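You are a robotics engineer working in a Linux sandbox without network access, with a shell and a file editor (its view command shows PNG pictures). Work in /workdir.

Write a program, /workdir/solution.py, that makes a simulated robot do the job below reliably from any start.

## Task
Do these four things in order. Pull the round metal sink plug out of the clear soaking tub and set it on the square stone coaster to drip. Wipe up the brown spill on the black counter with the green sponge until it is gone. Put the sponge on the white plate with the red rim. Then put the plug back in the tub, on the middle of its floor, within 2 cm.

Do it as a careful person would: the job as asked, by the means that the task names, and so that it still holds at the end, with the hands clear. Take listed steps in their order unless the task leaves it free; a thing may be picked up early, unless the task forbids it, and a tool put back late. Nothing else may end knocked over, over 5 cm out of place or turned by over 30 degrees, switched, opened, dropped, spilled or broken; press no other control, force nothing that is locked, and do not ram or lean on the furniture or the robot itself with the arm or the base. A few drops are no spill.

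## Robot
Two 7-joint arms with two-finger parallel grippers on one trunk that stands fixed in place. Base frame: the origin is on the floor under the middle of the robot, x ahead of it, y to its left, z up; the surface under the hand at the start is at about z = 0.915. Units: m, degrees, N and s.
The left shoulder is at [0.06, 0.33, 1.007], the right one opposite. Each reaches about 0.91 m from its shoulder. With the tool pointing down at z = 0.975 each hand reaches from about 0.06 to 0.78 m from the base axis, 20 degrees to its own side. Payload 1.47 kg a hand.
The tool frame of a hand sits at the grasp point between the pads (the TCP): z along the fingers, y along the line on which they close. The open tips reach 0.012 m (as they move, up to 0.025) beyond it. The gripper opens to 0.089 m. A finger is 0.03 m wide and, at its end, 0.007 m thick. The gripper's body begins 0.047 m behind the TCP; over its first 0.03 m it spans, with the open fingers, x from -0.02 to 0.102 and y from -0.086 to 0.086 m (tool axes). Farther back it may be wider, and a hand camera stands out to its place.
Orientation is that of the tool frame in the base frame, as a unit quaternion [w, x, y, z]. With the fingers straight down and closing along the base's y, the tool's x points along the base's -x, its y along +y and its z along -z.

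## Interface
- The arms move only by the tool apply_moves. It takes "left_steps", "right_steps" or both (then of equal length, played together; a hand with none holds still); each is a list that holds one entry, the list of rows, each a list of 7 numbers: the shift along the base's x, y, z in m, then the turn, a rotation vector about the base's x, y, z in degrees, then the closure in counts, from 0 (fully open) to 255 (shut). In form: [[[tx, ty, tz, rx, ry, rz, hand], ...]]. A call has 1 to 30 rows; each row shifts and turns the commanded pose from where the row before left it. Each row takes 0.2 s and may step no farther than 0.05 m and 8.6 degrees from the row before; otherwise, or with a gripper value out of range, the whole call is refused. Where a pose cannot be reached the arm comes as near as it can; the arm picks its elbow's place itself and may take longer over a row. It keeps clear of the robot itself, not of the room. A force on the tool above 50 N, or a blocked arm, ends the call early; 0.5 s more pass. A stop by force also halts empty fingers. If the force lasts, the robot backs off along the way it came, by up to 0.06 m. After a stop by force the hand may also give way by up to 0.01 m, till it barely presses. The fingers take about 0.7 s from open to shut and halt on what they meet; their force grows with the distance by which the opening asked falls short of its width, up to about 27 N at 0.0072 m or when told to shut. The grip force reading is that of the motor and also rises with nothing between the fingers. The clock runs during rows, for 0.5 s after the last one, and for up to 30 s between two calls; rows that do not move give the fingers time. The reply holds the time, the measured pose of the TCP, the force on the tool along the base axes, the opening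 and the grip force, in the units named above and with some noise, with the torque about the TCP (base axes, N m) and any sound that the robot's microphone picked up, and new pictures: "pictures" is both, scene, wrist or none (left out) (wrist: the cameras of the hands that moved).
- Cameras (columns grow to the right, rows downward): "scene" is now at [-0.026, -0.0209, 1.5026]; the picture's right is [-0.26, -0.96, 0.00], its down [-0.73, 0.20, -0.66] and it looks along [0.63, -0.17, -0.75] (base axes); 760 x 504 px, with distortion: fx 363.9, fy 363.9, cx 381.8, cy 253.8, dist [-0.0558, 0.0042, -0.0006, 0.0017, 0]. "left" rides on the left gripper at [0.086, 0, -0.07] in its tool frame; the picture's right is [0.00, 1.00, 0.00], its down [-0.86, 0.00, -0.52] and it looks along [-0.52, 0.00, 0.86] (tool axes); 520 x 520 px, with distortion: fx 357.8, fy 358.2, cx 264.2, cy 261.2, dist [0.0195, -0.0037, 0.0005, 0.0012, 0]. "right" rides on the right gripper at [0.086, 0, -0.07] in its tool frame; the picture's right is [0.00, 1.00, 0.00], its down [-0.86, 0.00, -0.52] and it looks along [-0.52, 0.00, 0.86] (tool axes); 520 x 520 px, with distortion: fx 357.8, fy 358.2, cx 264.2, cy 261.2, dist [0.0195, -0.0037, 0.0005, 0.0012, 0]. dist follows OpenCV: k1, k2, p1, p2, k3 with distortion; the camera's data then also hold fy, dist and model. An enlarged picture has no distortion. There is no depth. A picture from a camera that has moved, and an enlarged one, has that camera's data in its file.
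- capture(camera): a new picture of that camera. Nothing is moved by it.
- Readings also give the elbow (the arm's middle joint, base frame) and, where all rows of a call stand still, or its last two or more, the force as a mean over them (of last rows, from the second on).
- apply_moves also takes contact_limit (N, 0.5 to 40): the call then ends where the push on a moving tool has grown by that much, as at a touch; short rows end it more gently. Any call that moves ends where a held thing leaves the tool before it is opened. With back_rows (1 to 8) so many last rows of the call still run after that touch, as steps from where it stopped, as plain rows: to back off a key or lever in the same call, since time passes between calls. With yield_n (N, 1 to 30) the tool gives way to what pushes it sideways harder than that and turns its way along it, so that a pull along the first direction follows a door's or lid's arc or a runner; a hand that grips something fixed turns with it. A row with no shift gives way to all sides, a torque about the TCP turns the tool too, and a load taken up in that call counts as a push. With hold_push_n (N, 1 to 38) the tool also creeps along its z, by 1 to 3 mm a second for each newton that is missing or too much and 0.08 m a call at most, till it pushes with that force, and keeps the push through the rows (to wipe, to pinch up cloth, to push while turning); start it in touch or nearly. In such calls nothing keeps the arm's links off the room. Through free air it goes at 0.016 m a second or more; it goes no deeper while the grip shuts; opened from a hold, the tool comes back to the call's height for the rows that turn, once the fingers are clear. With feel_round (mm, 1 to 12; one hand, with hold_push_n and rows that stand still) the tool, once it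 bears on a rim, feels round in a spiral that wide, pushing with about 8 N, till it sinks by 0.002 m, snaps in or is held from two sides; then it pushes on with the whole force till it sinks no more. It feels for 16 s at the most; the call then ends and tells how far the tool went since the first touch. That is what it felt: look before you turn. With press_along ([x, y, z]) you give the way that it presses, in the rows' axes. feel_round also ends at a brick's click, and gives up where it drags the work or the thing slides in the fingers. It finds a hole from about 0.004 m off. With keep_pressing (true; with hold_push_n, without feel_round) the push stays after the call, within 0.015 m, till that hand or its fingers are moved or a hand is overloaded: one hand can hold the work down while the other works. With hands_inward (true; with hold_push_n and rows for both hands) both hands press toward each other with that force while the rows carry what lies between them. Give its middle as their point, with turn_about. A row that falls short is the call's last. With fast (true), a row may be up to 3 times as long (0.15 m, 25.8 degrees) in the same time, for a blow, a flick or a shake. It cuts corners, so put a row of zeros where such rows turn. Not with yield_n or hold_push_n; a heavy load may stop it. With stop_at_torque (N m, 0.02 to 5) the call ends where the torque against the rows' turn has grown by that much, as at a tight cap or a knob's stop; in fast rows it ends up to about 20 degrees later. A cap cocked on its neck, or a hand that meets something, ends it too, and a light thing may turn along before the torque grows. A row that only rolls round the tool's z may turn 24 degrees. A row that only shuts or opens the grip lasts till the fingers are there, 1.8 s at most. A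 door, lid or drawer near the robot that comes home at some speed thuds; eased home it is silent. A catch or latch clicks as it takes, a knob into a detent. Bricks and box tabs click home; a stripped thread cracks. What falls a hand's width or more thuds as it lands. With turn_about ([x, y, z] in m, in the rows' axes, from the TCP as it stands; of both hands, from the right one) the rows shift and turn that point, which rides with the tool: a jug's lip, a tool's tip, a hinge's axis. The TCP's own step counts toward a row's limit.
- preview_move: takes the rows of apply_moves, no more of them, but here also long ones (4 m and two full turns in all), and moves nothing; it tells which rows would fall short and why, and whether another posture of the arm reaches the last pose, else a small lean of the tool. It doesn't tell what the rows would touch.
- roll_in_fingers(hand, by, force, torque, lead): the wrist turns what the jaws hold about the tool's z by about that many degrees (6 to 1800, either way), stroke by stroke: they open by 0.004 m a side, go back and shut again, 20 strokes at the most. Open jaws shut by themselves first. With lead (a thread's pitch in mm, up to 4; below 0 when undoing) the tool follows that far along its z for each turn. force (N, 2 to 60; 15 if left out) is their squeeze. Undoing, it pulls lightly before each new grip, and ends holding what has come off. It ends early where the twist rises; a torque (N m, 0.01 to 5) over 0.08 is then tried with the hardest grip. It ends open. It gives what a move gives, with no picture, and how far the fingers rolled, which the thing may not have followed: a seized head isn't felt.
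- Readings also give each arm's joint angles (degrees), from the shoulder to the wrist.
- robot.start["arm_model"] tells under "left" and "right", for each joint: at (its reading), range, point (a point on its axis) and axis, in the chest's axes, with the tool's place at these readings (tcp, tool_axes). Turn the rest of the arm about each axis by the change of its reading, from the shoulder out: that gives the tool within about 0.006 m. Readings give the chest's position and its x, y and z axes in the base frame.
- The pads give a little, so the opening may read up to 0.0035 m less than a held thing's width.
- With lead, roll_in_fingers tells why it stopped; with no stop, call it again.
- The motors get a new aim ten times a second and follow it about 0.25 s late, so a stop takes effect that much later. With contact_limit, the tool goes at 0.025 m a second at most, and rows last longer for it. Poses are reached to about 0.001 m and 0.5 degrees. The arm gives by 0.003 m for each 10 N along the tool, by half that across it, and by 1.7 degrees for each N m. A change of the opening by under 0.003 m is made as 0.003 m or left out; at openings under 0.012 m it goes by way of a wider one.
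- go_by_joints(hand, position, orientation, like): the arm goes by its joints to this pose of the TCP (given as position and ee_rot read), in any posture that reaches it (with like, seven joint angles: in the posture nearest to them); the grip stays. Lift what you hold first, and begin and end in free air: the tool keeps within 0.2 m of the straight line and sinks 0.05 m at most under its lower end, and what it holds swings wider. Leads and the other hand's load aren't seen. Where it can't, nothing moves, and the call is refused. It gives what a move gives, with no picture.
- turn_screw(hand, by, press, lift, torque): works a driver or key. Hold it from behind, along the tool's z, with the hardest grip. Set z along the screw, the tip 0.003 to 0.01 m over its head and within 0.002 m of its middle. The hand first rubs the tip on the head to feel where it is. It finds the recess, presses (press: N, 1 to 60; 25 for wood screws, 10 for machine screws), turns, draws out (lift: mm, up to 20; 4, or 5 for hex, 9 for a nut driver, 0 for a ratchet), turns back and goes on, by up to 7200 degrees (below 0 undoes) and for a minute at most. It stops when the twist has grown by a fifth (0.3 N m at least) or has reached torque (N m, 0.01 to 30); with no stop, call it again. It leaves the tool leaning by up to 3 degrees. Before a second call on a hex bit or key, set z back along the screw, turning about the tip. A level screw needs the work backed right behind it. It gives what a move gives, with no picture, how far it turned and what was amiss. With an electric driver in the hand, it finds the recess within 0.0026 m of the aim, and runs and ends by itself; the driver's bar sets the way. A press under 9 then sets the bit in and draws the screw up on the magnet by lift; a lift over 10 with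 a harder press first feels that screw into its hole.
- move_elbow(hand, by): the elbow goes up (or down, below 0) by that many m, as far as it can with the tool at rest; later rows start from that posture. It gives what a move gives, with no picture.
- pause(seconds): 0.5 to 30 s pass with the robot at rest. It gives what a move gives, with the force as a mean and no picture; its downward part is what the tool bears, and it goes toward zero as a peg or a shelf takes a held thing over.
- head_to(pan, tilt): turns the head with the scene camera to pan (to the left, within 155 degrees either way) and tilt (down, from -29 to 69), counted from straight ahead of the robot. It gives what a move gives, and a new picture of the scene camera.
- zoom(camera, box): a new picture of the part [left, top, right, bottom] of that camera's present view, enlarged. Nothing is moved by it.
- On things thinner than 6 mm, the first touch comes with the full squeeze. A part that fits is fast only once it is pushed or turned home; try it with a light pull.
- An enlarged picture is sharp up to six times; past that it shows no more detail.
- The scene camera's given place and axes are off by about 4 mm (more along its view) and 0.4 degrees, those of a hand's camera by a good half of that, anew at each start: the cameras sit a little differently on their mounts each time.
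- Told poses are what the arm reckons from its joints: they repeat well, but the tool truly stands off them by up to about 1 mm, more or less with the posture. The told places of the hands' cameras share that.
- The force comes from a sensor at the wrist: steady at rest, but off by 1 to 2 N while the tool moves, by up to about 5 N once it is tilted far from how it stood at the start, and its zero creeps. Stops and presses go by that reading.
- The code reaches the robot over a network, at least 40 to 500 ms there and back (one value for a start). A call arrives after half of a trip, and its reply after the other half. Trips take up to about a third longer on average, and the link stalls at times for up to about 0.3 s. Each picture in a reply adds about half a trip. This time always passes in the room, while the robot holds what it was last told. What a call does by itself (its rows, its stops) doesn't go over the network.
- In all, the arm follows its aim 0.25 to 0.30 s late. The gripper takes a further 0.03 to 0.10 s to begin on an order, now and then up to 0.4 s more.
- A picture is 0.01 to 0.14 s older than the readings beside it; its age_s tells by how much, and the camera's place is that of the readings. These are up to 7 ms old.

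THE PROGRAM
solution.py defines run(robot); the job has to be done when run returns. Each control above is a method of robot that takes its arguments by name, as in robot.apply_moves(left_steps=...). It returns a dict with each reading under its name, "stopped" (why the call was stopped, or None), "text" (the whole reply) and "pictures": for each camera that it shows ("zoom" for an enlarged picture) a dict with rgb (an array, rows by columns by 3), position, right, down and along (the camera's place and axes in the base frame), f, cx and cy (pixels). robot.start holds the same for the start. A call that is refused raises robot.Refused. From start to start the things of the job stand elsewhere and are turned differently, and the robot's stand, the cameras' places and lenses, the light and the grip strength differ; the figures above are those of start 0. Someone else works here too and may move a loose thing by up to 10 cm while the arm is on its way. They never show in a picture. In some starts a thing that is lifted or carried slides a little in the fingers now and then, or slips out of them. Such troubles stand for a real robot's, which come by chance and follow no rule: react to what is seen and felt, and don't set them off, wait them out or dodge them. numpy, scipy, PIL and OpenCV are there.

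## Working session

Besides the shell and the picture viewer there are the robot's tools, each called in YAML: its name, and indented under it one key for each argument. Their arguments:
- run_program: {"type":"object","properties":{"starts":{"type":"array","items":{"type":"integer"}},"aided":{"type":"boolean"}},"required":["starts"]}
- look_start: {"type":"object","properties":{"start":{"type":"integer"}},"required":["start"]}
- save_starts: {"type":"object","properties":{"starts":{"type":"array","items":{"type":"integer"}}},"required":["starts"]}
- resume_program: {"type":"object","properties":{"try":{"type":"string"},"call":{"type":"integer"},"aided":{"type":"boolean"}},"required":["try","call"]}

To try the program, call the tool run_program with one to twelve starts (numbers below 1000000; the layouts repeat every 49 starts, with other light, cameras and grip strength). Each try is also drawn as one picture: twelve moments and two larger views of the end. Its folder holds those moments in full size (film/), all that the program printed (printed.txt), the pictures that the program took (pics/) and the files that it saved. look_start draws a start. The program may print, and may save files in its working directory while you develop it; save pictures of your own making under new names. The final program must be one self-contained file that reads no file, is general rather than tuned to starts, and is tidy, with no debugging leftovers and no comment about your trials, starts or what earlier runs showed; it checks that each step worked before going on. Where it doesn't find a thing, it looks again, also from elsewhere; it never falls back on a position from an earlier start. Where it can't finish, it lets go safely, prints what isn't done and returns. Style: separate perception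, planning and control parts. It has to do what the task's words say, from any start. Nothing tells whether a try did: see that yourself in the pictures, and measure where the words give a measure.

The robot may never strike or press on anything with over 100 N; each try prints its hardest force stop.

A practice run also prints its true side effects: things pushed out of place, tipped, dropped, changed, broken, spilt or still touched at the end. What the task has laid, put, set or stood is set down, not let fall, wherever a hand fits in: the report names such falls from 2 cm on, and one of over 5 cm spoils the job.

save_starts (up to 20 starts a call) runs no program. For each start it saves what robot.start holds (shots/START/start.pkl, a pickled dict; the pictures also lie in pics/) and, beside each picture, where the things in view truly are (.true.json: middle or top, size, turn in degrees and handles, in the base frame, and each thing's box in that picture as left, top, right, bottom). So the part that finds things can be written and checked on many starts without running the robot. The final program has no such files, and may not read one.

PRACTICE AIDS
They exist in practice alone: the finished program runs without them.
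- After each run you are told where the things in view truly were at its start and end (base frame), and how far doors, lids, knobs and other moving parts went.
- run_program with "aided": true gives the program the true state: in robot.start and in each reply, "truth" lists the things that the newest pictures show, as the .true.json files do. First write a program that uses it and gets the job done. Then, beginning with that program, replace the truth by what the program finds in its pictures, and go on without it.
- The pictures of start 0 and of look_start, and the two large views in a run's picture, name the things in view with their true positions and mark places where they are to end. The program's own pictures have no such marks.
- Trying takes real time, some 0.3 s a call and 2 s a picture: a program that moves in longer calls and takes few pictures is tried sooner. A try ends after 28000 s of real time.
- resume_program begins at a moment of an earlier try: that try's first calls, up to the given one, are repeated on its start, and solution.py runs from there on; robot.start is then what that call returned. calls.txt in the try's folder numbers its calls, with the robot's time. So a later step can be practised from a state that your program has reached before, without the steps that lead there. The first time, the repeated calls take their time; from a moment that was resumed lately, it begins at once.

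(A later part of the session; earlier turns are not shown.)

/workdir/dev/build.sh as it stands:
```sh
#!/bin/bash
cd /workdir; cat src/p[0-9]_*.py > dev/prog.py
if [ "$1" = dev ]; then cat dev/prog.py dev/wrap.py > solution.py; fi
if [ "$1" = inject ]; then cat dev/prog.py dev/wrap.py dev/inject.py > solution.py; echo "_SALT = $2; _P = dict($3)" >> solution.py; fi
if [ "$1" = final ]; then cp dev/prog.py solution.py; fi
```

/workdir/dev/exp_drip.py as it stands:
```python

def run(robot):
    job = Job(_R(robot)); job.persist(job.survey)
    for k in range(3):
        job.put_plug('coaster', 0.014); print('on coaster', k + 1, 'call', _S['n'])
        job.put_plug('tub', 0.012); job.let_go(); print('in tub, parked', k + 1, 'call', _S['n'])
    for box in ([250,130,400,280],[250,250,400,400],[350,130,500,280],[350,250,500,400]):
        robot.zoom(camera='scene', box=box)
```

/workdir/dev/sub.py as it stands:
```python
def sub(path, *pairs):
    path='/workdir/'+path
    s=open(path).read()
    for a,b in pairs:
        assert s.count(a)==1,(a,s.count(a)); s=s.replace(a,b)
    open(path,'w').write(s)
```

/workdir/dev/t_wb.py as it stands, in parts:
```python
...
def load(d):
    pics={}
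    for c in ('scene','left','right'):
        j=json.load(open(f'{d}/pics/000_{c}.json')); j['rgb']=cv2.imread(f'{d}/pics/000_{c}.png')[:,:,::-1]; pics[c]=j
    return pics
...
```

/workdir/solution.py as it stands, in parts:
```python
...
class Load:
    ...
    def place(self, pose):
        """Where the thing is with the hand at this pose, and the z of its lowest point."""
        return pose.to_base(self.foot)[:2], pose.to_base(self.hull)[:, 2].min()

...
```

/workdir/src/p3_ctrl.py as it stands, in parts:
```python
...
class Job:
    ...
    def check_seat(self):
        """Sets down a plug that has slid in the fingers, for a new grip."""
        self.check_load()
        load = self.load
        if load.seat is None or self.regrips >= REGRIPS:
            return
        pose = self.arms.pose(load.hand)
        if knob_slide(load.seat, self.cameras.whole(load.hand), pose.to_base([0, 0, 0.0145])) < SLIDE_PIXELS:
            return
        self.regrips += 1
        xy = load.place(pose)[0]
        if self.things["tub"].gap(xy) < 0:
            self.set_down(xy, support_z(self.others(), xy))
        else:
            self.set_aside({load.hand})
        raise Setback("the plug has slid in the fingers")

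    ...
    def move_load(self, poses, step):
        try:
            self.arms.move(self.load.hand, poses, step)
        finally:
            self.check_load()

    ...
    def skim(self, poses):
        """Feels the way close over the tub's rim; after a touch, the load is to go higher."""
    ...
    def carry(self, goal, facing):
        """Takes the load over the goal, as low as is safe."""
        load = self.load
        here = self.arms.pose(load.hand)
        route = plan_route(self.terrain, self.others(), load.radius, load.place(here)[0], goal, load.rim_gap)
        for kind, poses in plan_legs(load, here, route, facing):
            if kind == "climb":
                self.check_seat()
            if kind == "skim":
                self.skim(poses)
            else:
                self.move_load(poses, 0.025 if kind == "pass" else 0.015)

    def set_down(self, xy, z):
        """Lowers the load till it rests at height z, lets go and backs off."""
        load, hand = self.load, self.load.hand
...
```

```bash
cd /workdir/runs; grep -n "Trying\|TRUTH\|SEAT" 050_start50/log.txt | tail -20; echo; awk '/on coaster 3/{f=1} f' 050_start50/log.txt | cut -c1-190 | head -80
```

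```text
20:   SEAT v6 v8 px 20 true shift [-0.0, 0.0, 9.0] tilt 1
24:Trying again: the plug has slid in the fingers.
34:Trying again: the plug is not in the fingers.
44:Trying again: the plug is not in the fingers.
57:   SEAT v17 v19 px 0 true shift [0.0, 1.0, 1.0] tilt 0
83:   SEAT v24 v26 px 0 true shift [0.0, 1.0, 1.0] tilt 0
109:   SEAT v31 v33 px 0 true shift [0.0, 0.0, 0.0] tilt 0
134:   SEAT v38 v40 px 0 true shift [-0.0, -0.0, 1.0] tilt 0
158:   SEAT v45 v47 px 0 true shift [0.0, -1.0, 1.0] tilt 0
183:   SEAT v52 v54 px 26 true shift [-0.0, -1.0, 13.0] tilt 1
188:Trying again: the plug has slid in the fingers.
200:   SEAT v57 v59 px 0 true shift [0.0, 0.0, 0.0] tilt 0
203:Trying again: the plug has touched the rim.
205:   TRUTH moved soak tub [0.633, 0.02, 0.919] -> [0.649, 0.021, 0.919] tilt None
206:   TRUTH moved soaking tub [0.633, 0.02, 0.945] -> [0.649, 0.021, 0.945] tilt 0

on coaster 3 call 143
  #144 t278 l n1  p[0.3486, 0.0547, 1.0659] F[-0.3, -0.3, 0.0] w0.0403 ff0.0 q4 117 q7 -5 el[0.02, 0.33, 1.3] 
   FIND v50 coaster near [0.346, 0.055] foot 0.915 -> [0.346, 0.055] yaw 22 score 0.96 err [3, 2] 
   FIND v50 plug near [0.349, 0.055] foot 0.924 -> [0.349, 0.054] yaw 0 score 0.64 err [0, 2] 
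  #146 t280 l n2  p[0.3485, 0.0539, 1.0063] F[-0.2, -0.3, -0.1] w0.0403 ff0.1 q4 126 q7 -5 el[0.02, 0.33, 1.3] 
   FIND v51 plug near [0.349, 0.054] foot 0.924 -> [0.349, 0.054] yaw 0 score 0.57 err [0, 2] 
  #148 t281 l n1  p[0.3499, 0.0541, 1.0068] F[-0.2, -0.3, 0.2] w0.0403 ff0.0 q4 125 q7 -5 el[0.02, 0.32, 1.3] 
  #149 t285 l n17 {'contact_limit': 4.0} p[0.3496, 0.0541, 0.9558] F[-0.1, -0.3, 0.0] w0.0403 ff0.1 q4 132 q7 -4 el[0.03, 0.32, 1.3] 
  #150 t286 l n2  p[0.3496, 0.054, 0.9561] F[-0.5, -0.2, 1.9] w0.0195 ff27.9 q4 132 q7 -5 el[0.03, 0.32, 1.3] 
   FIND v53 plate near [0.421, -0.183] foot 0.915 -> [0.423, -0.174] yaw 0 score 0.81 err [2, 4] 
  #153 t288 l n2  p[0.3492, 0.055, 0.9799] F[-0.1, -0.2, -0.1] w0.0195 ff28.3 q4 129 q7 -5 el[0.03, 0.32, 1.3] 
  #154 t290 l n8  p[0.5023, 0.0335, 0.9709] F[-0.1, -0.4, -0.1] w0.0199 ff27.7 q4 102 q7 1 el[0.16, 0.28, 1.28] 
   truth plug [0.35, 0.053, 0.938] -> [0.503, 0.033, 0.94] tilt 1
   SEAT v52 v54 px 26 true shift [-0.0, -1.0, 13.0] tilt 1
  #156 t291 l n1  p[0.4899, 0.0351, 0.9712] F[0.0, -0.3, -0.3] w0.0199 ff28.1 q4 104 q7 1 el[0.15, 0.28, 1.29] 
  #157 t293 l n13 {'contact_limit': 3.0} p[0.4902, 0.0348, 0.9593] F[0.3, -0.4, 0.5] w0.0199 ff28.0 q4 106 q7 1 el[0.15, 0.28, 1.28] touch
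  #158 t294 l n2  p[0.4902, 0.0348, 0.9593] F[-0.2, -0.2, 0.2] w0.0399 ff0.0 q4 106 q7 1 el[0.15, 0.28, 1.28] 
  #159 t296 l n6  p[0.4901, 0.0349, 1.0686] F[0.1, -0.2, 0.0] w0.0399 ff0.0 q4 90 q7 0 el[0.15, 0.28, 1.29] 
Trying again: the plug has slid in the fingers.
  #160 t296 l n1  p[0.49, 0.0356, 1.058] F[-0.3, -0.3, -0.3] w0.0399 ff0.2 q4 92 q7 2 el[0.14, 0.29, 1.29] 
   truth plug [0.503, 0.033, 0.94] -> [0.491, 0.034, 0.928] tilt 0
   FIND v55 plug near [0.49, 0.035] foot 0.915 -> [0.491, 0.037] yaw 0 score 0.70 err [0, 3] 
  #162 t298 l n2  p[0.4913, 0.0366, 0.9977] F[0.0, 0.0, 0.0] w0.0399 ff0.0 q4 101 q7 2 el[0.15, 0.29, 1.29] 
   FIND v56 plug near [0.491, 0.037] foot 0.915 -> [0.491, 0.036] yaw 0 score 0.66 err [0, 2] 
  #164 t300 l n1  p[0.4898, 0.0366, 0.9976] F[-0.1, -0.1, 0.3] w0.0399 ff0.1 q4 101 q7 2 el[0.15, 0.28, 1.29] 
  #165 t304 l n17 {'contact_limit': 4.0} p[0.4919, 0.0366, 0.948] F[-0.3, -0.4, 0.1] w0.0399 ff0.1 q4 107 q7 3 el[0.16, 0.28, 1.28] 
  #166 t305 l n2  p[0.4918, 0.0366, 0.948] F[-0.5, -0.3, 0.1] w0.0199 ff27.5 q4 107 q7 2 el[0.16, 0.28, 1.28] 
   FIND v58 coaster near [0.346, 0.055] foot 0.915 -> [0.343, 0.056] yaw 24 score 0.88 err [0, 3] 
   FIND v58 plate near [0.421, -0.183] foot 0.915 -> [0.423, -0.174] yaw 0 score 0.81 err [2, 4] 
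  #169 t307 l n2  p[0.4916, 0.0369, 0.9716] F[-0.2, -0.1, -0.5] w0.0199 ff28.1 q4 104 q7 2 el[0.15, 0.28, 1.29] 
   SEAT v57 v59 px 0 true shift [0.0, 0.0, 0.0] tilt 0
  #171 t308 l n4  p[0.5087, 0.0268, 1.0132] F[0.0, -0.1, -0.5] w0.0199 ff28.1 q4 94 q7 3 el[0.16, 0.28, 1.28] 
  #172 t311 l n27 {'contact_limit': 1.5} p[0.5579, 0.0208, 1.0127] F[-0.2, -0.1, -0.3] w0.0199 ff28.1 q4 80 q7 4 el[0.21, 0.26, 1.26] touch
Trying again: the plug has touched the rim.
   truth plug [0.492, 0.036, 0.952] -> [0.557, 0.02, 0.985] tilt 2
   TRUTH moved soak tub [0.633, 0.02, 0.919] -> [0.649, 0.021, 0.919] tilt None
   TRUTH moved soaking tub [0.633, 0.02, 0.945] -> [0.649, 0.021, 0.945] tilt 0
   FIND v60 coaster near [0.346, 0.055] foot 0.915 -> [0.343, 0.056] yaw 22 score 0.87 err [0, 3] 
   FIND v60 plate near [0.421, -0.183] foot 0.915 -> [0.423, -0.174] yaw 0 score 0.81 err [2, 4] 
   FIND v60 sponge near [0.673, 0.225] foot 0.915 -> [0.673, 0.231] yaw 93 score 0.85 err [-7, 1] 
  #174 t313 l n2  p[0.5577, 0.0204, 1.0321] F[-0.2, -0.1, -1.3] w0.0199 ff27.9 q4 77 q7 4 el[0.21, 0.26, 1.26] 
  #175 t315 l n5  p[0.6348, 0.022, 1.0318] F[-0.2, -0.5, -0.3] w0.0199 ff28.1 q4 46 q7 4 el[0.27, 0.23, 1.19] 
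   truth plug [0.557, 0.02, 0.985] -> [0.635, 0.021, 1.004] tilt 2
   FIND v61 tub near [0.634, 0.022] foot 0.915 -> [0.65, 0.022] yaw 92 score 0.89 err [1, 1] 
  #177 t317 l n1  p[0.6494, 0.0237, 1.0338] F[-0.6, -0.1, -0.7] w0.0199 ff27.6 q4 46 q7 3 el[0.28, 0.23, 1.19] 
  #178 t323 l n30 {'contact_limit': 3.0} p[0.6491, 0.0198, 0.9605] F[-0.2, -0.2, 0.2] w0.0199 ff28.1 q4 57 q7 4 el[0.28, 0.24, 1.19] touch
  #179 t324 l n2  p[0.6491, 0.0201, 0.9612] F[0.0, -0.2, 0.3] w0.0399 ff0.0 q4 57 q7 4 el[0.28, 0.24, 1.19] 
  #180 t326 l n6  p[0.6478, 0.0206, 1.07] F[-0.2, -0.5, 0.0] w0.0399 ff0.2 q4 45 q7 3 el[0.27, 0.23, 1.2] 
   truth plug [0.635, 0.021, 1.004] -> [0.648, 0.017, 0.932] tilt 0
   FIND v62 tub near [0.65, 0.022] foot 0.915 -> [0.648, 0.023] yaw 92 score 0.90 err [-1, 2] 
   FIND v62 plug near [0.647, 0.02] foot 0.919 -> [0.648, 0.02] yaw 0 score 0.76 err [0, 3] 
  #182 t334 l n20  p[0.1996, 0.58, 1.2303] F[0.2, -0.2, 0.2] w0.0399 ff0.1 q4 97 q7 -39 el[-0.07, 0.33, 1.28] 
in tub, parked 3 call 182
```

```bash
cd /workdir/runs; grep -n -B12 -A10 "touched the rim" 050_start626073/log.txt | cut -c1-190; for d in 050_*; do echo == $d; grep -B3 "not in the fingers" $d/log.txt | grep "#" | cut -c1-150; grep TILT $d/log.txt | cut -c1-150; done
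```

```text
89-  #71 t147 l n2  p[0.3441, 0.1279, 1.0066] F[-0.3, 0.0, -0.7] w0.0396 ff0.1 q4 134 q7 -6 el[-0.02, 0.34, 1.29] 
90-   FIND v26 plug near [0.344, 0.128] foot 0.924 -> [0.345, 0.128] yaw 0 score 0.63 err [-2, 3] 
91-  #73 t148 l n1  p[0.3456, 0.1282, 1.0064] F[-0.3, -0.1, -0.8] w0.0396 ff0.1 q4 134 q7 -6 el[-0.02, 0.34, 1.29] 
92-  #74 t152 l n17 {'contact_limit': 4.0} p[0.3436, 0.1279, 0.9574] F[-0.3, -0.1, -0.7] w0.0396 ff0.1 q4 141 q7 -6 el[-0.01, 0.34, 1.3] 
93-  #75 t153 l n2  p[0.3436, 0.128, 0.9574] F[-0.3, 0.0, -0.6] w0.0196 ff27.6 q4 141 q7 -6 el[-0.01, 0.34, 1.3] 
94-   FIND v28 plate near [0.327, -0.149] foot 0.915 -> [0.318, -0.141] yaw 0 score 0.84 err [-3, 6] 
95-  #78 t155 l n2  p[0.3439, 0.1277, 0.9815] F[-0.4, -0.1, -1.2] w0.0196 ff27.7 q4 138 q7 -6 el[-0.02, 0.34, 1.29] 
96-  #79 t157 l n8  p[0.4927, 0.0883, 0.972] F[-0.3, -0.1, -1.1] w0.0196 ff28.1 q4 111 q7 0 el[0.13, 0.3, 1.29] 
97-   truth plug [0.347, 0.125, 0.938] -> [0.496, 0.086, 0.952] tilt 0
98-   SEAT v27 v29 px 0 true shift [0.0, 0.0, 1.0] tilt 0
99-  #81 t158 l n4  p[0.5092, 0.0804, 1.0138] F[-0.4, -0.1, -1.1] w0.0196 ff27.9 q4 100 q7 1 el[0.14, 0.29, 1.29] 
100-  #82 t164 l n27 {'contact_limit': 1.5} p[0.6164, 0.07, 1.0127] F[-0.2, 0.1, -1.2] w0.0200 ff28.0 q4 71 q7 3 el[0.24, 0.27, 1.24] touch
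101:Trying again: the plug has touched the rim.
102-   truth plug [0.496, 0.086, 0.952] -> [0.62, 0.068, 0.988] tilt 1
103-   FIND v30 tub near [0.634, 0.072] foot 0.915 -> [0.638, 0.074] yaw 90 score 0.64 err [0, 4] 
104-   FIND v30 coaster near [0.344, 0.13] foot 0.915 -> [0.341, 0.13] yaw 81 score 0.86 err [-3, 3] 
105-   FIND v30 plate near [0.327, -0.149] foot 0.915 -> [0.318, -0.141] yaw 0 score 0.84 err [-3, 6] 
106-   FIND v30 sponge near [0.686, 0.276] foot 0.915 -> [0.676, 0.282] yaw 93 score 0.79 err [-4, 2] 
107-  #84 t167 l n2  p[0.6163, 0.0701, 1.033] F[-0.6, -0.2, -1.1] w0.0200 ff27.8 q4 66 q7 3 el[0.24, 0.26, 1.24] 
108-  #85 t168 l n1  p[0.6329, 0.0722, 1.0319] F[-0.3, -0.4, -0.9] w0.0200 ff28.3 q4 60 q7 3 el[0.25, 0.26, 1.22] 
109-   truth plug [0.62, 0.068, 0.988] -> [0.636, 0.07, 1.007] tilt 1
110-   FIND v31 tub near [0.634, 0.072] foot 0.915 -> [0.632, 0.071] yaw 90 score 0.82 err [-6, 1] 
111-  #87 t171 l n1  p[0.6312, 0.0708, 1.0325] F[-0.5, 0.1, -1.1] w0.0200 ff28.1 q4 61 q7 4 el[0.25, 0.26, 1.22] 
== 050_start1013
== 050_start124
== 050_start222091
  #101 t206 l n17 {'contact_limit': 4.0} p[0.7076, 0.0504, 0.9539] F[-0.4, 0.0, 0.5] w0.0300 ff0.1 q4 49 q7 -64 el[0.3, 0.25, 1.16] 
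  #102 t207 l n2  p[0.7076, 0.0493, 0.9543] F[0.3, -0.6, 1.2] w0.0208 ff28.0 q4 49 q7 -64 el[0.3, 0.25, 1.16] 
  #104 t209 l n7  p[0.7104, 0.021, 0.997] F[0.0, 0.2, -0.1] w0.0000 ff22.6 q4 48 q7 -62 el[0.29, 0.24, 1.17] STOP stopped in row 7 (left hand): the he
  #117 t233 l n2  p[0.7104, 0.0184, 1.0177] F[-0.1, -0.1, -0.5] w0.0201 ff27.5 q4 44 q7 3 el[0.29, 0.23, 1.17] 
  #118 t239 l n24 {'contact_limit': 1.5} p[0.5966, 0.0215, 1.0151] F[-0.2, 0.1, -0.3] w0.0201 ff28.2 q4 86 q7 2 el[0.2, 0.27, 1.26] 
  #119 t241 l n13  p[0.4486, 0.0364, 0.984] F[0.0, 0.0, 0.4] w0.0000 ff22.7 q4 122 q7 -3 el[0.08, 0.31, 1.3] STOP stopped in row 9 (left hand): the he
== 050_start327
  #102 t224 l n2  p[0.727, 0.071, 1.0171] F[0.7, -0.4, 0.1] w0.0198 ff27.9 q4 47 q7 2 el[0.29, 0.25, 1.18] 
  #103 t229 l n24 {'contact_limit': 1.5} p[0.611, 0.0758, 1.0161] F[0.3, -0.4, -0.2] w0.0198 ff27.7 q4 86 q7 -0 el[0.2, 0.28, 1.27] 
  #104 t232 l n9  p[0.4688, 0.0566, 0.9837] F[0.6, -0.2, 0.3] w0.0000 ff22.5 q4 119 q7 -1 el[0.09, 0.3, 1.3] STOP stopped in row 9 (left hand): the he
== 050_start359916
  #69 t157 l n2  p[0.4001, -0.035, 0.9514] F[-0.3, -0.4, 1.7] w0.0200 ff21.8 q4 112 q7 3 el[0.13, 0.28, 1.29] 
  #71 t159 l n5  p[0.4042, -0.0338, 0.9901] F[-0.2, -0.3, -0.1] w0.0000 ff18.2 q4 106 q7 2 el[0.12, 0.28, 1.29] STOP stopped in row 5 (left hand): the
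  #107 t224 l n3  p[0.2837, -0.0568, 1.012] F[-0.5, -0.4, -0.3] w0.0000 ff18.5 q4 116 q7 -4 el[0.05, 0.3, 1.3] STOP stopped in row 3 (left hand): the 
   FIND v38 plug near [0.283, -0.057] foot 0.915 -> [0.274, -0.059] yaw 0 score 0.51 err [-4, -1] TILT 13 
   FIND v39 plug near [0.274, -0.059] foot 0.915 -> [0.275, -0.054] yaw 0 score 0.44 err [-3, 4] TILT 13 WEAK
== 050_start46
  #17 t44 l n17 {'contact_limit': 4.0} p[0.6543, -0.009, 0.9518] F[-0.4, -0.6, 0.0] w0.0302 ff0.1 q4 50 q7 -27 el[0.29, 0.22, 1.17] 
  #18 t46 l n2  p[0.6546, -0.0087, 0.952] F[0.2, -0.4, 0.8] w0.0202 ff27.6 q4 50 q7 -27 el[0.29, 0.22, 1.16] 
  #20 t49 l n8  p[0.6527, 0.0223, 0.9907] F[-0.1, -0.1, -0.5] w0.0158 ff1.6 q4 52 q7 -29 el[0.28, 0.23, 1.18] 
  #52 t118 l n2  p[0.3665, 0.0437, 0.9813] F[0.0, -0.2, 0.0] w0.0158 ff1.6 q4 126 q7 -2 el[0.05, 0.32, 1.3] 
  #53 t119 l n8  p[0.3697, 0.0438, 0.9813] F[-0.2, -0.3, 0.2] w0.0000 ff23.4 q4 125 q7 -3 el[0.05, 0.32, 1.3] STOP stopped in row 1 (left hand): the h
== 050_start50
  #26 t57 l n17 {'contact_limit': 4.0} p[0.6334, 0.0209, 0.9519] F[0.1, -0.4, 0.1] w0.0399 ff0.1 q4 64 q7 4 el[0.27, 0.24, 1.2] 
  #27 t59 l n2  p[0.6335, 0.0209, 0.9519] F[-0.1, -0.4, 0.0] w0.0204 ff28.0 q4 64 q7 4 el[0.27, 0.24, 1.2] 
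  #29 t60 l n5  p[0.6308, 0.021, 0.991] F[0.1, -0.1, -0.3] w0.0000 ff21.9 q4 58 q7 4 el[0.27, 0.24, 1.2] STOP stopped in row 5 (left hand): the held t
  #35 t71 l n17 {'contact_limit': 4.0} p[0.6347, 0.0241, 0.9521] F[0.1, -0.1, 0.0] w0.0399 ff0.1 q4 65 q7 4 el[0.27, 0.24, 1.2] 
  #36 t72 l n2  p[0.6347, 0.0241, 0.952] F[0.1, -0.2, 0.2] w0.0199 ff27.9 q4 65 q7 4 el[0.27, 0.24, 1.2] 
  #38 t74 l n5  p[0.6333, 0.0237, 0.9912] F[0.1, -0.3, -0.3] w0.0000 ff22.2 q4 58 q7 4 el[0.27, 0.24, 1.2] STOP stopped in row 5 (left hand): the held
== 050_start57
== 050_start588545
== 050_start626073
  #120 t239 l n2  p[0.3482, 0.1284, 0.9564] F[-0.3, 0.0, -0.6] w0.0196 ff27.2 q4 140 q7 -6 el[-0.01, 0.34, 1.3] 
  #123 t241 l n2  p[0.3486, 0.1281, 0.9813] F[-0.4, -0.1, -0.8] w0.0000 ff22.1 q4 137 q7 -6 el[-0.02, 0.34, 1.3] STOP stopped in row 2 (left hand): th
== 050_start836263
  #33 t67 l n2  p[0.3799, 0.1211, 0.9579] F[0.0, -0.1, 0.1] w0.0204 ff27.8 q4 135 q7 -3 el[0.02, 0.33, 1.3] 
  #36 t69 l n2  p[0.3794, 0.1211, 0.9812] F[0.1, 0.3, 0.2] w0.0000 ff23.3 q4 132 q7 -3 el[0.02, 0.34, 1.3] STOP stopped in row 2 (left hand): the held
== 050_start996
  #36 t72 l n2  p[0.2716, 0.1237, 0.9813] F[-0.3, 0.0, -0.5] w0.0205 ff27.5 q4 146 q7 -9 el[-0.07, 0.38, 1.27] 
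  #37 t74 l n14  p[0.4473, 0.0846, 0.9724] F[0.0, -0.3, 0.0] w0.0000 ff22.5 q4 119 q7 -5 el[0.09, 0.31, 1.3] STOP stopped in row 10 (left hand): the h
  #133 t259 l n2  p[0.2755, 0.1222, 0.9815] F[0.1, -0.2, 0.4] w0.0122 ff2.3 q4 146 q7 -10 el[-0.07, 0.37, 1.27] 
  #134 t260 l n13  p[0.2765, 0.1221, 0.9803] F[-0.2, 0.1, 0.2] w0.0000 ff22.5 q4 146 q7 -10 el[-0.07, 0.37, 1.27] STOP stopped in row 1 (left hand): t
```

```bash
cd /workdir/dev; python3 - <<'EOF'
from sub import sub
sub('src/p3_ctrl.py',
("""            if kind == "climb":
                self.check_seat()
            if kind == "skim":
                self.skim(poses)
            else:
                self.move_load(poses, 0.025 if kind == "pass" else 0.015)
""","""            if kind == "climb":
                self.check_seat()
                self.move_load(poses, 0.015)
                self.check_seat()
            elif kind == "skim":
                self.skim(poses)
            else:
                self.move_load(poses, 0.025 if kind == "pass" else 0.015)
"""),
("""        self.regrips += 1
        xy = load.place(pose)[0]
""","""        self.regrips += 1
        load.seat = None
        xy = load.place(pose)[0]
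"""))
EOF
cd ..; dev/build.sh final; (cd dev; python3 lint.py); dev/build.sh dev; cat dev/exp_drip.py >> solution.py; sed -n '/def check_seat/,/^    def take(/p' src/p3_ctrl.py
```

```text
undefined {}
unused ['run']
odd attrs []
long [] 1550 lines
    def check_seat(self):
        """Sets down a plug that has slid in the fingers, for a new grip."""
        self.check_load()
        load = self.load
        if load.seat is None or self.regrips >= REGRIPS:
            return
        pose = self.arms.pose(load.hand)
        if knob_slide(load.seat, self.cameras.whole(load.hand), pose.to_base([0, 0, 0.0145])) < SLIDE_PIXELS:
            return
        self.regrips += 1
        load.seat = None
        xy = load.place(pose)[0]
        if self.things["tub"].gap(xy) < 0:
            self.set_down(xy, support_z(self.others(), xy))
        else:
            self.set_aside({load.hand})
        raise Setback("the plug has slid in the fingers")

    def take(self, hand, name, grasp, opening):
```

run_program:
  starts: [50,46,996,222091,359916,269556,262258,126287,181761,5847,699693,112095]
  aided: true

```text
start 50: the program ran to its end; ended at 327 s after 204 calls; force stops 0; side effects: none; picture: runs/051_start50/film.png
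truly, at the start (base frame, m): plug middle [0.633, 0.02, 0.932], turned -90.0 degrees; travertine coaster middle [0.343, 0.053, 0.919], turned -67.0 degrees; green sponge middle [0.68, 0.23, 0.93]; side plate middle [0.421, -0.178, 0.925], turned 49.0 degrees; soak tub top [0.633, 0.02, 0.919], turned -90.0 degrees; soaking tub middle [0.633, 0.02, 0.945], turned -90.0 degrees
truly, at the end (base frame, m): plug middle [0.633, 0.019, 0.932], turned -100.0 degrees; travertine coaster middle [0.344, 0.053, 0.919], turned -67.0 degrees; green sponge middle [0.68, 0.23, 0.93]; side plate middle [0.421, -0.178, 0.925], turned 49.0 degrees
truly, parts that move: citrus press lever turns from 0 (shut) to 92 (open) degrees: 0 at the start, 0 to 0 on the way, 0 at the end; pecan cracker lever turns from 0 (shut) to 92 (open) degrees: 0 at the start, 0 to 0 on the way, 0 at the end
on coaster 1 call 27
Trying again: the plug has slid in the fingers.
in tub, parked 1 call 64
on coaster 2 call 86
Trying again: the plug has slid in the fingers.
in tub, parked 2 call 123
on coaster 3 call 145
Trying again: the plug has slid in the fingers.
Trying again: the plug has slid in the fingers.
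Trying again: the plug has touched the rim.
in tub, parked 3 call 200

start 46: the program ran to its end; ended at 380 s after 186 calls; force stops 0; side effects: plug was let fall 5 cm into its place; picture: runs/051_start46/film.png
truly, at the start (base frame, m): plug middle [0.652, 0.02, 0.932], turned -90.0 degrees; travertine coaster middle [0.362, 0.047, 0.919], turned 112.0 degrees; green sponge middle [0.78, 0.23, 0.93]; side plate middle [0.37, -0.249, 0.925], turned -150.0 degrees; soak tub top [0.652, 0.02, 0.919], turned -90.0 degrees; soaking tub middle [0.652, 0.02, 0.945], turned -90.0 degrees
truly, at the end (base frame, m): plug middle [0.649, 0.018, 0.932], turned -101.0 degrees; travertine coaster middle [0.362, 0.047, 0.919], turned 112.0 degrees; green sponge middle [0.78, 0.23, 0.93]; side plate middle [0.37, -0.249, 0.925], turned -150.0 degrees; soak tub top [0.652, 0.02, 0.919], turned -90.0 degrees
on coaster 1 call 27
in tub, parked 1 call 49
Trying again: the plug is not in the fingers.
on coaster 2 call 84
Trying again: the plug has slid in the fingers.
in tub, parked 2 call 121
on coaster 3 call 143
Trying again: the plug has slid in the fingers.
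in tub, parked 3 call 182

start 996: the program ran to its end; ended at 270 s after 141 calls; force stops 0; side effects: none; picture: runs/051_start996/film.png
truly, at the start (base frame, m): plug middle [0.653, 0.02, 0.932], turned -90.0 degrees; travertine coaster middle [0.269, 0.121, 0.919], turned 111.0 degrees; green sponge middle [0.73, 0.23, 0.93]; side plate middle [0.333, -0.126, 0.925], turned 110.0 degrees; soak tub top [0.653, 0.02, 0.919], turned -90.0 degrees; soaking tub middle [0.653, 0.02, 0.945], turned -90.0 degrees; nut dish middle [0.693, -0.21, 0.938], turned -90.0 degrees; pecan in its shell middle [0.595, -0.385, 0.931], turned -90.0 degrees
truly, at the end (base frame, m): plug middle [0.653, 0.021, 0.932], turned -97.0 degrees; travertine coaster middle [0.27, 0.121, 0.919], turned 111.0 degrees; green sponge middle [0.73, 0.23, 0.93]; side plate middle [0.333, -0.126, 0.925], turned 110.0 degrees
truly, parts that move: citrus press lever turns from 0 (shut) to 92 (open) degrees: 0 at the start, 0 to 0 on the way, 0 at the end; pecan cracker lever turns from 0 (shut) to 92 (open) degrees: 0 at the start, 0 to 0 on the way, 0 at the end
on coaster 1 call 27
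in tub, parked 1 call 49
on coaster 2 call 71
in tub, parked 2 call 93
on coaster 3 call 115
in tub, parked 3 call 137

start 222091: the program ran to its end; ended at 313 s after 173 calls; force stops 0; side effects: none; picture: runs/051_start222091/film.png
truly, at the start (base frame, m): plug middle [0.714, 0.02, 0.932], turned -90.0 degrees; travertine coaster middle [0.371, 0.036, 0.919], turned 134.0 degrees; green sponge middle [0.73, 0.23, 0.93]; side plate middle [0.399, -0.279, 0.925], turned 94.0 degrees; soak tub top [0.714, 0.02, 0.919], turned -90.0 degrees; pecan in its shell middle [0.595, -0.385, 0.931], turned -90.0 degrees
truly, at the end (base frame, m): plug middle [0.715, 0.017, 0.932], turned -98.0 degrees; travertine coaster middle [0.371, 0.035, 0.919], turned 134.0 degrees; green sponge middle [0.73, 0.23, 0.93]; side plate middle [0.399, -0.279, 0.925], turned 94.0 degrees; soak tub top [0.714, 0.02, 0.919], turned -90.0 degrees
truly, parts that move: citrus press lever turns from 0 (shut) to 92 (open) degrees: 0 at the start, 0 to 0 on the way, 0 at the end; pecan cracker lever turns from 0 (shut) to 92 (open) degrees: 0 at the start, 0 to 0 on the way, 0 at the end
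on coaster 1 call 27
in tub, parked 1 call 49
Trying again: the plug has slid in the fingers.
on coaster 2 call 88
Trying again: the plug has slid in the fingers.
in tub, parked 2 call 125
on coaster 3 call 147
in tub, parked 3 call 169

start 359916: the program ran to its end; ended at 343 s after 169 calls; force stops 0; side effects: none; picture: runs/051_start359916/film.png
truly, at the start (base frame, m): plug middle [0.405, -0.03, 0.932], turned -90.0 degrees; travertine coaster middle [0.22, -0.084, 0.919], turned 177.0 degrees; green sponge middle [0.68, 0.18, 0.93]; side plate middle [0.278, -0.304, 0.925], turned 4.0 degrees; soak tub top [0.405, -0.03, 0.919], turned -90.0 degrees; soaking tub middle [0.405, -0.03, 0.945], turned -90.0 degrees; nut dish middle [0.445, -0.26, 0.938], turned -90.0 degrees; pecan in its shell middle [0.545, -0.435, 0.931], turned -90.0 degrees; pecan in its shell middle [0.545, -0.467, 0.931], turned -83.0 degrees
truly, at the end (base frame, m): plug middle [0.403, -0.033, 0.932], turned -82.0 degrees; travertine coaster middle [0.219, -0.085, 0.919], turned 177.0 degrees; green sponge middle [0.68, 0.18, 0.93]; side plate middle [0.278, -0.304, 0.925], turned 4.0 degrees; soak tub top [0.405, -0.03, 0.919], turned -90.0 degrees
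Trying again: the plug has slid in the fingers.
on coaster 1 call 42
in tub, parked 1 call 64
on coaster 2 call 86
in tub, parked 2 call 108
Trying again: the plug is not in the fingers.
on coaster 3 call 143
in tub, parked 3 call 165

start 269556: the program ran to its end; ended at 333 s after 161 calls; force stops 0; side effects: none; picture: runs/051_start269556/film.png
truly, at the start (base frame, m): plug middle [0.418, 0.02, 0.932], turned -90.0 degrees; travertine coaster middle [0.244, 0.081, 0.919], turned -36.0 degrees; green sponge middle [0.68, 0.23, 0.93]; side plate middle [0.271, -0.183, 0.925], turned -80.0 degrees; soak tub top [0.418, 0.02, 0.919], turned -90.0 degrees; soaking tub middle [0.418, 0.02, 0.945], turned -90.0 degrees; nut dish middle [0.458, -0.21, 0.938], turned -90.0 degrees; pecan in its shell middle [0.545, -0.385, 0.931], turned -90.0 degrees; pecan in its shell middle [0.545, -0.417, 0.931], turned -83.0 degrees
truly, at the end (base frame, m): plug middle [0.416, 0.017, 0.932], turned -77.0 degrees; travertine coaster middle [0.244, 0.08, 0.919], turned -36.0 degrees; green sponge middle [0.68, 0.23, 0.93]; side plate middle [0.271, -0.183, 0.925], turned -80.0 degrees; soak tub top [0.418, 0.02, 0.919], turned -90.0 degrees
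on coaster 1 call 27
in tub, parked 1 call 49
Trying again: the plug is not in the fingers.
on coaster 2 call 82
in tub, parked 2 call 104
Trying again: the plug is not in the fingers.
on coaster 3 call 135
in tub, parked 3 call 157

start 262258: the program ran to its end; ended at 313 s after 166 calls; force stops 0; side effects: none; picture: runs/051_start262258/film.png
truly, at the start (base frame, m): plug middle [0.633, 0.07, 0.932], turned -90.0 degrees; travertine coaster middle [0.331, 0.155, 0.919], turned 125.0 degrees; green sponge middle [0.68, 0.28, 0.93]; side plate middle [0.278, -0.132, 0.925], turned 120.0 degrees; soak tub top [0.633, 0.07, 0.919], turned -90.0 degrees; soaking tub middle [0.633, 0.07, 0.945], turned -90.0 degrees; nut dish middle [0.673, -0.16, 0.938], turned -90.0 degrees; pecan in its shell middle [0.545, -0.335, 0.931], turned -90.0 degrees; pecan in its shell middle [0.545, -0.367, 0.931], turned -83.0 degrees; pecan in its shell middle [0.545, -0.399, 0.931], turned -96.0 degrees
truly, at the end (base frame, m): plug middle [0.633, 0.067, 0.932], turned -61.0 degrees; travertine coaster middle [0.331, 0.155, 0.919], turned 124.0 degrees; green sponge middle [0.68, 0.28, 0.93]; side plate middle [0.278, -0.132, 0.925], turned 120.0 degrees
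truly, parts that move: citrus press lever turns from 0 (shut) to 92 (open) degrees: 0 at the start, 0 to 0 on the way, 0 at the end; pecan cracker lever turns from 0 (shut) to 92 (open) degrees: 0 at the start, 0 to 0 on the way, 0 at the end
on coaster 1 call 27
in tub, parked 1 call 49
Trying again: the fingers met something above the plug.
on coaster 2 call 81
Trying again: the plug has slid in the fingers.
in tub, parked 2 call 118
on coaster 3 call 140
in tub, parked 3 call 162

start 126287: the program ran to its end; ended at 282 s after 159 calls; force stops 0; side effects: none; picture: runs/051_start126287/film.png
truly, at the start (base frame, m): plug middle [0.537, 0.02, 0.932], turned -90.0 degrees; travertine coaster middle [0.34, 0.081, 0.919], turned 6.0 degrees; green sponge middle [0.78, 0.23, 0.93]; side plate middle [0.375, -0.207, 0.925], turned 10.0 degrees; soak tub top [0.537, 0.02, 0.919], turned -90.0 degrees; soaking tub middle [0.537, 0.02, 0.945], turned -90.0 degrees; nut dish middle [0.577, -0.21, 0.938], turned -90.0 degrees
truly, at the end (base frame, m): plug middle [0.536, 0.019, 0.932], turned -99.0 degrees; travertine coaster middle [0.34, 0.081, 0.919], turned 6.0 degrees; green sponge middle [0.78, 0.23, 0.93]; side plate middle [0.375, -0.207, 0.925], turned 10.0 degrees; soak tub top [0.537, 0.02, 0.919], turned -90.0 degrees
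on coaster 1 call 29
Trying again: the plug has slid in the fingers.
in tub, parked 1 call 67
on coaster 2 call 89
in tub, parked 2 call 111
on coaster 3 call 133
in tub, parked 3 call 155

start 181761: the program ran to its end; ended at 292 s after 155 calls; force stops 0; side effects: none; picture: runs/051_start181761/film.png
truly, at the start (base frame, m): plug middle [0.565, -0.03, 0.932], turned -90.0 degrees; travertine coaster middle [0.404, 0.086, 0.919], turned -22.0 degrees; green sponge middle [0.78, 0.18, 0.93]; side plate middle [0.386, -0.258, 0.925], turned 25.0 degrees; soak tub top [0.565, -0.03, 0.919], turned -90.0 degrees; soaking tub middle [0.565, -0.03, 0.945], turned -90.0 degrees; nut dish middle [0.605, -0.26, 0.938], turned -90.0 degrees
truly, at the end (base frame, m): plug middle [0.561, -0.035, 0.932], turned -62.0 degrees; travertine coaster middle [0.404, 0.085, 0.919], turned -22.0 degrees; green sponge middle [0.78, 0.18, 0.93]; side plate middle [0.386, -0.258, 0.925], turned 25.0 degrees; soak tub top [0.565, -0.03, 0.919], turned -90.0 degrees
on coaster 1 call 27
in tub, parked 1 call 49
on coaster 2 call 71
Trying again: the plug is not in the fingers.
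in tub, parked 2 call 105
Trying again: the plug has touched the rim.
on coaster 3 call 129
in tub, parked 3 call 151

start 5847: the program ran to its end; ended at 352 s after 166 calls; force stops 0; side effects: none; picture: runs/051_start5847/film.png
truly, at the start (base frame, m): plug middle [0.653, 0.02, 0.932], turned -90.0 degrees; travertine coaster middle [0.269, 0.121, 0.919], turned 111.0 degrees; green sponge middle [0.73, 0.23, 0.93]; side plate middle [0.333, -0.126, 0.925], turned 110.0 degrees; soak tub top [0.653, 0.02, 0.919], turned -90.0 degrees; pecan in its shell middle [0.595, -0.545, 0.931], turned -94.0 degrees; pecan in its shell middle [0.595, -0.513, 0.931], turned -82.0 degrees; pecan in its shell middle [0.595, -0.577, 0.931], turned -94.0 degrees; pecan in its shell middle [0.595, -0.481, 0.931], turned -92.0 degrees; pecan in its shell middle [0.595, -0.609, 0.931], turned -82.0 degrees; pecan in its shell middle [0.595, -0.449, 0.931], turned -96.0 degrees; pecan in its shell middle [0.595, -0.417, 0.931], turned -83.0 degrees; pecan in its shell middle [0.595, -0.385, 0.931], turned -90.0 degrees; wooden fruit tray middle [0.65, -0.5, 0.932], turned -90.0 degrees; orange half middle [0.685, -0.581, 0.939], turned -90.0 degrees; orange half middle [0.685, -0.493, 0.939], turned -90.0 degrees
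truly, at the end (base frame, m): plug middle [0.653, 0.021, 0.932], turned -28.0 degrees; travertine coaster middle [0.27, 0.122, 0.919], turned 111.0 degrees; green sponge middle [0.73, 0.23, 0.93]; side plate middle [0.333, -0.126, 0.925], turned 110.0 degrees; soak tub top [0.658, 0.02, 0.919], turned -90.0 degrees
truly, parts that move: citrus press lever turns from 0 (shut) to 92 (open) degrees: 0 at the start, 0 to 0 on the way, 0 at the end
on coaster 1 call 33
Trying again: the plug has touched the rim.
in tub, parked 1 call 58
on coaster 2 call 80
Trying again: the plug is not in the fingers.
in tub, parked 2 call 115
on coaster 3 call 137
Trying again: the plug has touched the rim.
in tub, parked 3 call 162

start 699693: the program ran to its end; ended at 275 s after 162 calls; force stops 0; side effects: none; picture: runs/051_start699693/film.png
truly, at the start (base frame, m): plug middle [0.584, 0.02, 0.932], turned -90.0 degrees; travertine coaster middle [0.432, 0.103, 0.919], turned -29.0 degrees; green sponge middle [0.83, 0.23, 0.93]; side plate middle [0.426, -0.233, 0.925], turned 23.0 degrees; soak tub top [0.584, 0.02, 0.919], turned -90.0 degrees; soaking tub middle [0.584, 0.02, 0.945], turned -90.0 degrees; nut dish middle [0.624, -0.21, 0.938], turned -90.0 degrees
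truly, at the end (base frame, m): plug middle [0.586, 0.021, 0.932], turned -102.0 degrees; travertine coaster middle [0.433, 0.103, 0.919], turned -29.0 degrees; green sponge middle [0.83, 0.23, 0.93]; side plate middle [0.426, -0.233, 0.925], turned 23.0 degrees; soak tub top [0.584, 0.02, 0.919], turned -90.0 degrees
on coaster 1 call 27
Trying again: the plug is not in the fingers.
Trying again: the plug is not in the fingers.
in tub, parked 1 call 70
on coaster 2 call 92
in tub, parked 2 call 114
on coaster 3 call 136
in tub, parked 3 call 158

start 112095: the program ran to its end; ended at 300 s after 155 calls; force stops 0; side effects: none; picture: runs/051_start112095/film.png
truly, at the start (base frame, m): plug middle [0.447, 0.07, 0.932], turned -90.0 degrees; travertine coaster middle [0.276, 0.178, 0.919], turned 157.0 degrees; green sponge middle [0.73, 0.28, 0.93]; side plate middle [0.316, -0.302, 0.925], turned -91.0 degrees; soak tub top [0.447, 0.07, 0.919], turned -90.0 degrees; soaking tub middle [0.447, 0.07, 0.945], turned -90.0 degrees; nut dish middle [0.487, -0.16, 0.938], turned -90.0 degrees
truly, at the end (base frame, m): plug middle [0.447, 0.071, 0.932], turned -97.0 degrees; travertine coaster middle [0.276, 0.178, 0.919], turned 157.0 degrees; green sponge middle [0.73, 0.28, 0.93]; side plate middle [0.316, -0.302, 0.925], turned -91.0 degrees; soak tub top [0.447, 0.07, 0.919], turned -90.0 degrees
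on coaster 1 call 30
in tub, parked 1 call 52
on coaster 2 call 74
Trying again: the plug is not in the fingers.
in tub, parked 2 call 106
Trying again: the plug has touched the rim.
on coaster 3 call 129
in tub, parked 3 call 151
```

```bash
cd /workdir/runs; echo "== 46"; awk '/on coaster 3/{f=1} f' 051_start46/log.txt | cut -c1-200 | tail -32; for d in 051_start50 051_start181761 051_start5847 051_start112095; do echo == $d; grep -B4 -A3 "touched the rim" $d/log.txt | cut -c1-170; done
```

```text
== 46
   SEAT v56 v59 px 11 true shift [0.0, -1.0, 5.0] tilt 0
  #158 t329 l n3  p[0.5047, 0.025, 0.9708] F[-0.1, -0.1, -0.4] w0.0202 ff27.7 q4 100 q7 2 el[0.17, 0.28, 1.28] 
  #159 t331 l n12 {'contact_limit': 3.0} p[0.5054, 0.0247, 0.9524] F[0.5, -0.1, 0.3] w0.0202 ff27.5 q4 102 q7 2 el[0.17, 0.28, 1.28] touch
  #160 t333 l n2  p[0.5054, 0.0246, 0.9524] F[0.2, 0.2, -0.2] w0.0396 ff0.0 q4 102 q7 2 el[0.17, 0.28, 1.28] 
  #161 t335 l n6  p[0.504, 0.0249, 1.0626] F[-0.2, 0.0, -0.5] w0.0396 ff0.0 q4 86 q7 2 el[0.16, 0.28, 1.28] 
Trying again: the plug has slid in the fingers.
  #162 t336 l n1  p[0.5057, 0.0249, 1.0572] F[0.0, -0.4, -0.3] w0.0396 ff0.1 q4 87 q7 2 el[0.16, 0.28, 1.28] 
   truth plug [0.538, 0.025, 0.989] -> [0.504, 0.026, 0.928] tilt 0
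   FIND v60 plug near [0.505, 0.025] foot 0.915 -> [0.505, 0.025] yaw 0 score 0.73 err [1, -1] 
  #164 t338 l n2  p[0.5051, 0.0257, 0.9978] F[0.1, -0.1, 0.2] w0.0396 ff0.1 q4 96 q7 2 el[0.16, 0.28, 1.28] 
   FIND v61 plug near [0.505, 0.025] foot 0.915 -> [0.506, 0.026] yaw 0 score 0.66 err [2, 0] 
  #166 t340 l n1  p[0.5063, 0.025, 0.997] F[0.1, -0.3, -0.6] w0.0396 ff0.1 q4 96 q7 3 el[0.16, 0.28, 1.28] 
  #167 t344 l n17 {'contact_limit': 4.0} p[0.5059, 0.0251, 0.9471] F[-0.1, -0.2, -0.2] w0.0396 ff0.1 q4 102 q7 4 el[0.17, 0.27, 1.28] 
  #168 t346 l n2  p[0.506, 0.0252, 0.9481] F[0.8, -0.4, 0.2] w0.0202 ff28.3 q4 103 q7 3 el[0.17, 0.27, 1.28] 
   FIND v63 coaster near [0.365, 0.046] foot 0.915 -> [0.364, 0.046] yaw 22 score 0.89 err [2, -1] 
   FIND v63 plate near [0.373, -0.249] foot 0.915 -> [0.374, -0.249] yaw 0 score 0.84 err [4, 0] 
  #171 t349 l n2  p[0.505, 0.0256, 0.9722] F[-0.3, -0.2, -0.7] w0.0202 ff27.9 q4 100 q7 3 el[0.16, 0.28, 1.28] 
   SEAT v62 v64 px 0 true shift [0.0, 0.0, 0.0] tilt 0
  #173 t351 l n4  p[0.5261, 0.0246, 1.0122] F[0.2, -0.8, -0.5] w0.0202 ff28.1 q4 90 q7 3 el[0.18, 0.27, 1.27] 
   truth plug [0.503, 0.026, 0.953] -> [0.524, 0.026, 0.993] tilt 0
   SEAT v62 v65 px 0 true shift [-0.0, -1.0, 0.0] tilt 0
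  #175 t358 l n26 {'contact_limit': 1.5} p[0.6496, 0.0188, 1.0142] F[0.3, -0.1, -0.6] w0.0202 ff27.8 q4 46 q7 3 el[0.28, 0.23, 1.18] 
   truth plug [0.524, 0.026, 0.993] -> [0.648, 0.019, 0.995] tilt 1
   FIND v66 tub near [0.65, 0.019] foot 0.915 -> [0.651, 0.018] yaw 90 score 0.85 err [-1, -2] 
  #177 t361 l n1 {'contact_limit': 1.5} p[0.6506, 0.0175, 1.014] F[-0.1, -0.1, -0.5] w0.0202 ff27.8 q4 44 q7 3 el[0.28, 0.23, 1.18] 
  #178 t366 l n25 {'contact_limit': 3.0} p[0.6509, 0.0176, 0.952] F[0.1, -0.4, 0.4] w0.0202 ff27.9 q4 57 q7 4 el[0.28, 0.23, 1.18] touch
  #179 t368 l n2  p[0.6509, 0.0175, 0.952] F[0.1, 0.0, 0.1] w0.0396 ff0.1 q4 57 q7 4 el[0.28, 0.23, 1.18] 
  #180 t370 l n6  p[0.65, 0.0183, 1.0621] F[0.4, 0.0, -0.2] w0.0396 ff0.0 q4 44 q7 3 el[0.27, 0.23, 1.19] 
   FIND v67 tub near [0.651, 0.018] foot 0.915 -> [0.65, 0.019] yaw 90 score 0.91 err [-2, -1] 
   FIND v67 plug near [0.65, 0.019] foot 0.919 -> [0.65, 0.019] yaw 0 score 0.74 err [1, 1] 
  #182 t378 l n21  p[0.1992, 0.5801, 1.2291] F[0.0, 0.2, -0.1] w0.0396 ff0.2 q4 98 q7 -38 el[-0.07, 0.34, 1.27] 
in tub, parked 3 call 182
== 051_start50
  #188 t302 l n4  p[0.5087, 0.0262, 1.0134] F[0.1, -0.1, -0.2] w0.0195 ff28.5 q4 93 q7 3 el[0.17, 0.28, 1.28] 
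   truth plug [0.493, 0.036, 0.952] -> [0.509, 0.025, 0.994] tilt 0
   SEAT v66 v69 px 0 true shift [-0.0, 0.0, 1.0] tilt 0
  #190 t304 l n26 {'contact_limit': 1.5} p[0.5153, 0.0252, 1.0127] F[-0.1, -0.4, -0.4] w0.0195 ff28.0 q4 92 q7 4 el[0.17, 0.28, 1.28] touch
Trying again: the plug has touched the rim.
   truth plug [0.509, 0.025, 0.994] -> [0.516, 0.024, 0.993] tilt 0
   FIND v70 coaster near [0.345, 0.055] foot 0.915 -> [0.344, 0.055] yaw 24 score 0.88 err [0, 2] 
   FIND v70 plate near [0.421, -0.183] foot 0.915 -> [0.423, -0.175] yaw 0 score 0.81 err [2, 3] 
== 051_start181761
   SEAT v42 v44 px 0 true shift [0.0, -0.0, 1.0] tilt 0
  #118 t232 l n2  p[0.5606, -0.0349, 1.0119] F[0.0, 0.5, -0.7] w0.0205 ff27.6 q4 68 q7 5 el[0.24, 0.24, 1.23] 
   SEAT v42 v45 px 0 true shift [-0.0, -0.0, 1.0] tilt 0
  #120 t235 l n24 {'contact_limit': 1.5} p[0.5162, -0.0346, 1.0121] F[0.0, -0.1, -0.2] w0.0205 ff28.4 q4 81 q7 7 el[0.2, 0.25, 1.26] touch
Trying again: the plug has touched the rim.
   truth plug [0.562, -0.035, 0.993] -> [0.518, -0.035, 0.993] tilt 0
   FIND v46 coaster near [0.404, 0.08] foot 0.915 -> [0.404, 0.077] yaw 68 score 0.85 err [0, -8] 
   FIND v46 plate near [0.387, -0.255] foot 0.915 -> [0.386, -0.264] yaw 0 score 0.81 err [0, -6] 
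== 051_start5847
  #46 t100 l n4  p[0.5271, 0.0325, 1.0122] F[0.1, -0.2, -0.1] w0.0200 ff27.9 q4 90 q7 7 el[0.19, 0.29, 1.27] 
   truth plug [0.511, 0.043, 0.95] -> [0.527, 0.033, 0.991] tilt 1
   SEAT v16 v19 px 3 true shift [-0.0, -0.0, 3.0] tilt 1
  #48 t104 l n26 {'contact_limit': 1.5} p[0.5645, 0.0204, 1.012] F[-0.2, -0.2, -0.4] w0.0200 ff28.0 q4 78 q7 9 el[0.23, 0.28, 1.25] touch
Trying again: the plug has touched the rim.
   truth plug [0.527, 0.033, 0.991] -> [0.564, 0.02, 0.985] tilt 1
   TRUTH moved soaking tub [0.653, 0.02, 0.945] -> [0.658, 0.02, 0.945] tilt 0
   FIND v20 coaster near [0.271, 0.122] foot 0.915 -> [0.268, 0.122] yaw 22 score 0.89 err [-2, 1] 
--
  #150 t321 l n4  p[0.5397, 0.0279, 1.0117] F[-0.6, -0.2, -0.4] w0.0197 ff28.3 q4 86 q7 8 el[0.2, 0.29, 1.26] 
   truth plug [0.522, 0.036, 0.951] -> [0.54, 0.028, 0.992] tilt 0
   SEAT v54 v57 px 1 true shift [-0.0, -2.0, 2.0] tilt 0
  #152 t324 l n24 {'contact_limit': 1.5} p[0.581, 0.0196, 1.011] F[-0.6, 0.1, -0.4] w0.0197 ff28.0 q4 74 q7 10 el[0.24, 0.28, 1.24] touch
Trying again: the plug has touched the rim.
   truth plug [0.54, 0.028, 0.992] -> [0.578, 0.022, 0.988] tilt 5
   FIND v58 coaster near [0.272, 0.122] foot 0.915 -> [0.268, 0.122] yaw 22 score 0.89 err [-2, 0] 
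   FIND v58 plate near [0.33, -0.12] foot 0.915 -> [0.332, -0.123] yaw 0 score 0.83 err [-1, 3] 
== 051_start112095
   SEAT v43 v45 px 0 true shift [-0.0, -0.0, 1.0] tilt 0
  #119 t240 r n2  p[0.4463, 0.0706, 1.0127] F[0.0, 0.4, -0.6] w0.0200 ff27.6 q4 89 q7 7 el[0.18, -0.26, 1.27] 
   SEAT v43 v46 px 0 true shift [0.0, -0.0, 0.0] tilt 0
  #121 t246 r n28 {'contact_limit': 1.5} p[0.3394, 0.1227, 1.0125] F[0.2, 0.4, -0.3] w0.0200 ff27.8 q4 96 q7 7 el[0.14, -0.26, 1.28] touch
Trying again: the plug has touched the rim.
   truth plug [0.448, 0.072, 0.994] -> [0.341, 0.124, 0.994] tilt 0
   FIND v47 coaster near [0.277, 0.182] foot 0.915 -> [0.275, 0.179] yaw 66 score 0.93 err [-1, 1] 
   FIND v47 plate near [0.321, -0.297] foot 0.915 -> [0.315, -0.3] yaw 0 score 0.86 err [-1, 2] 
```

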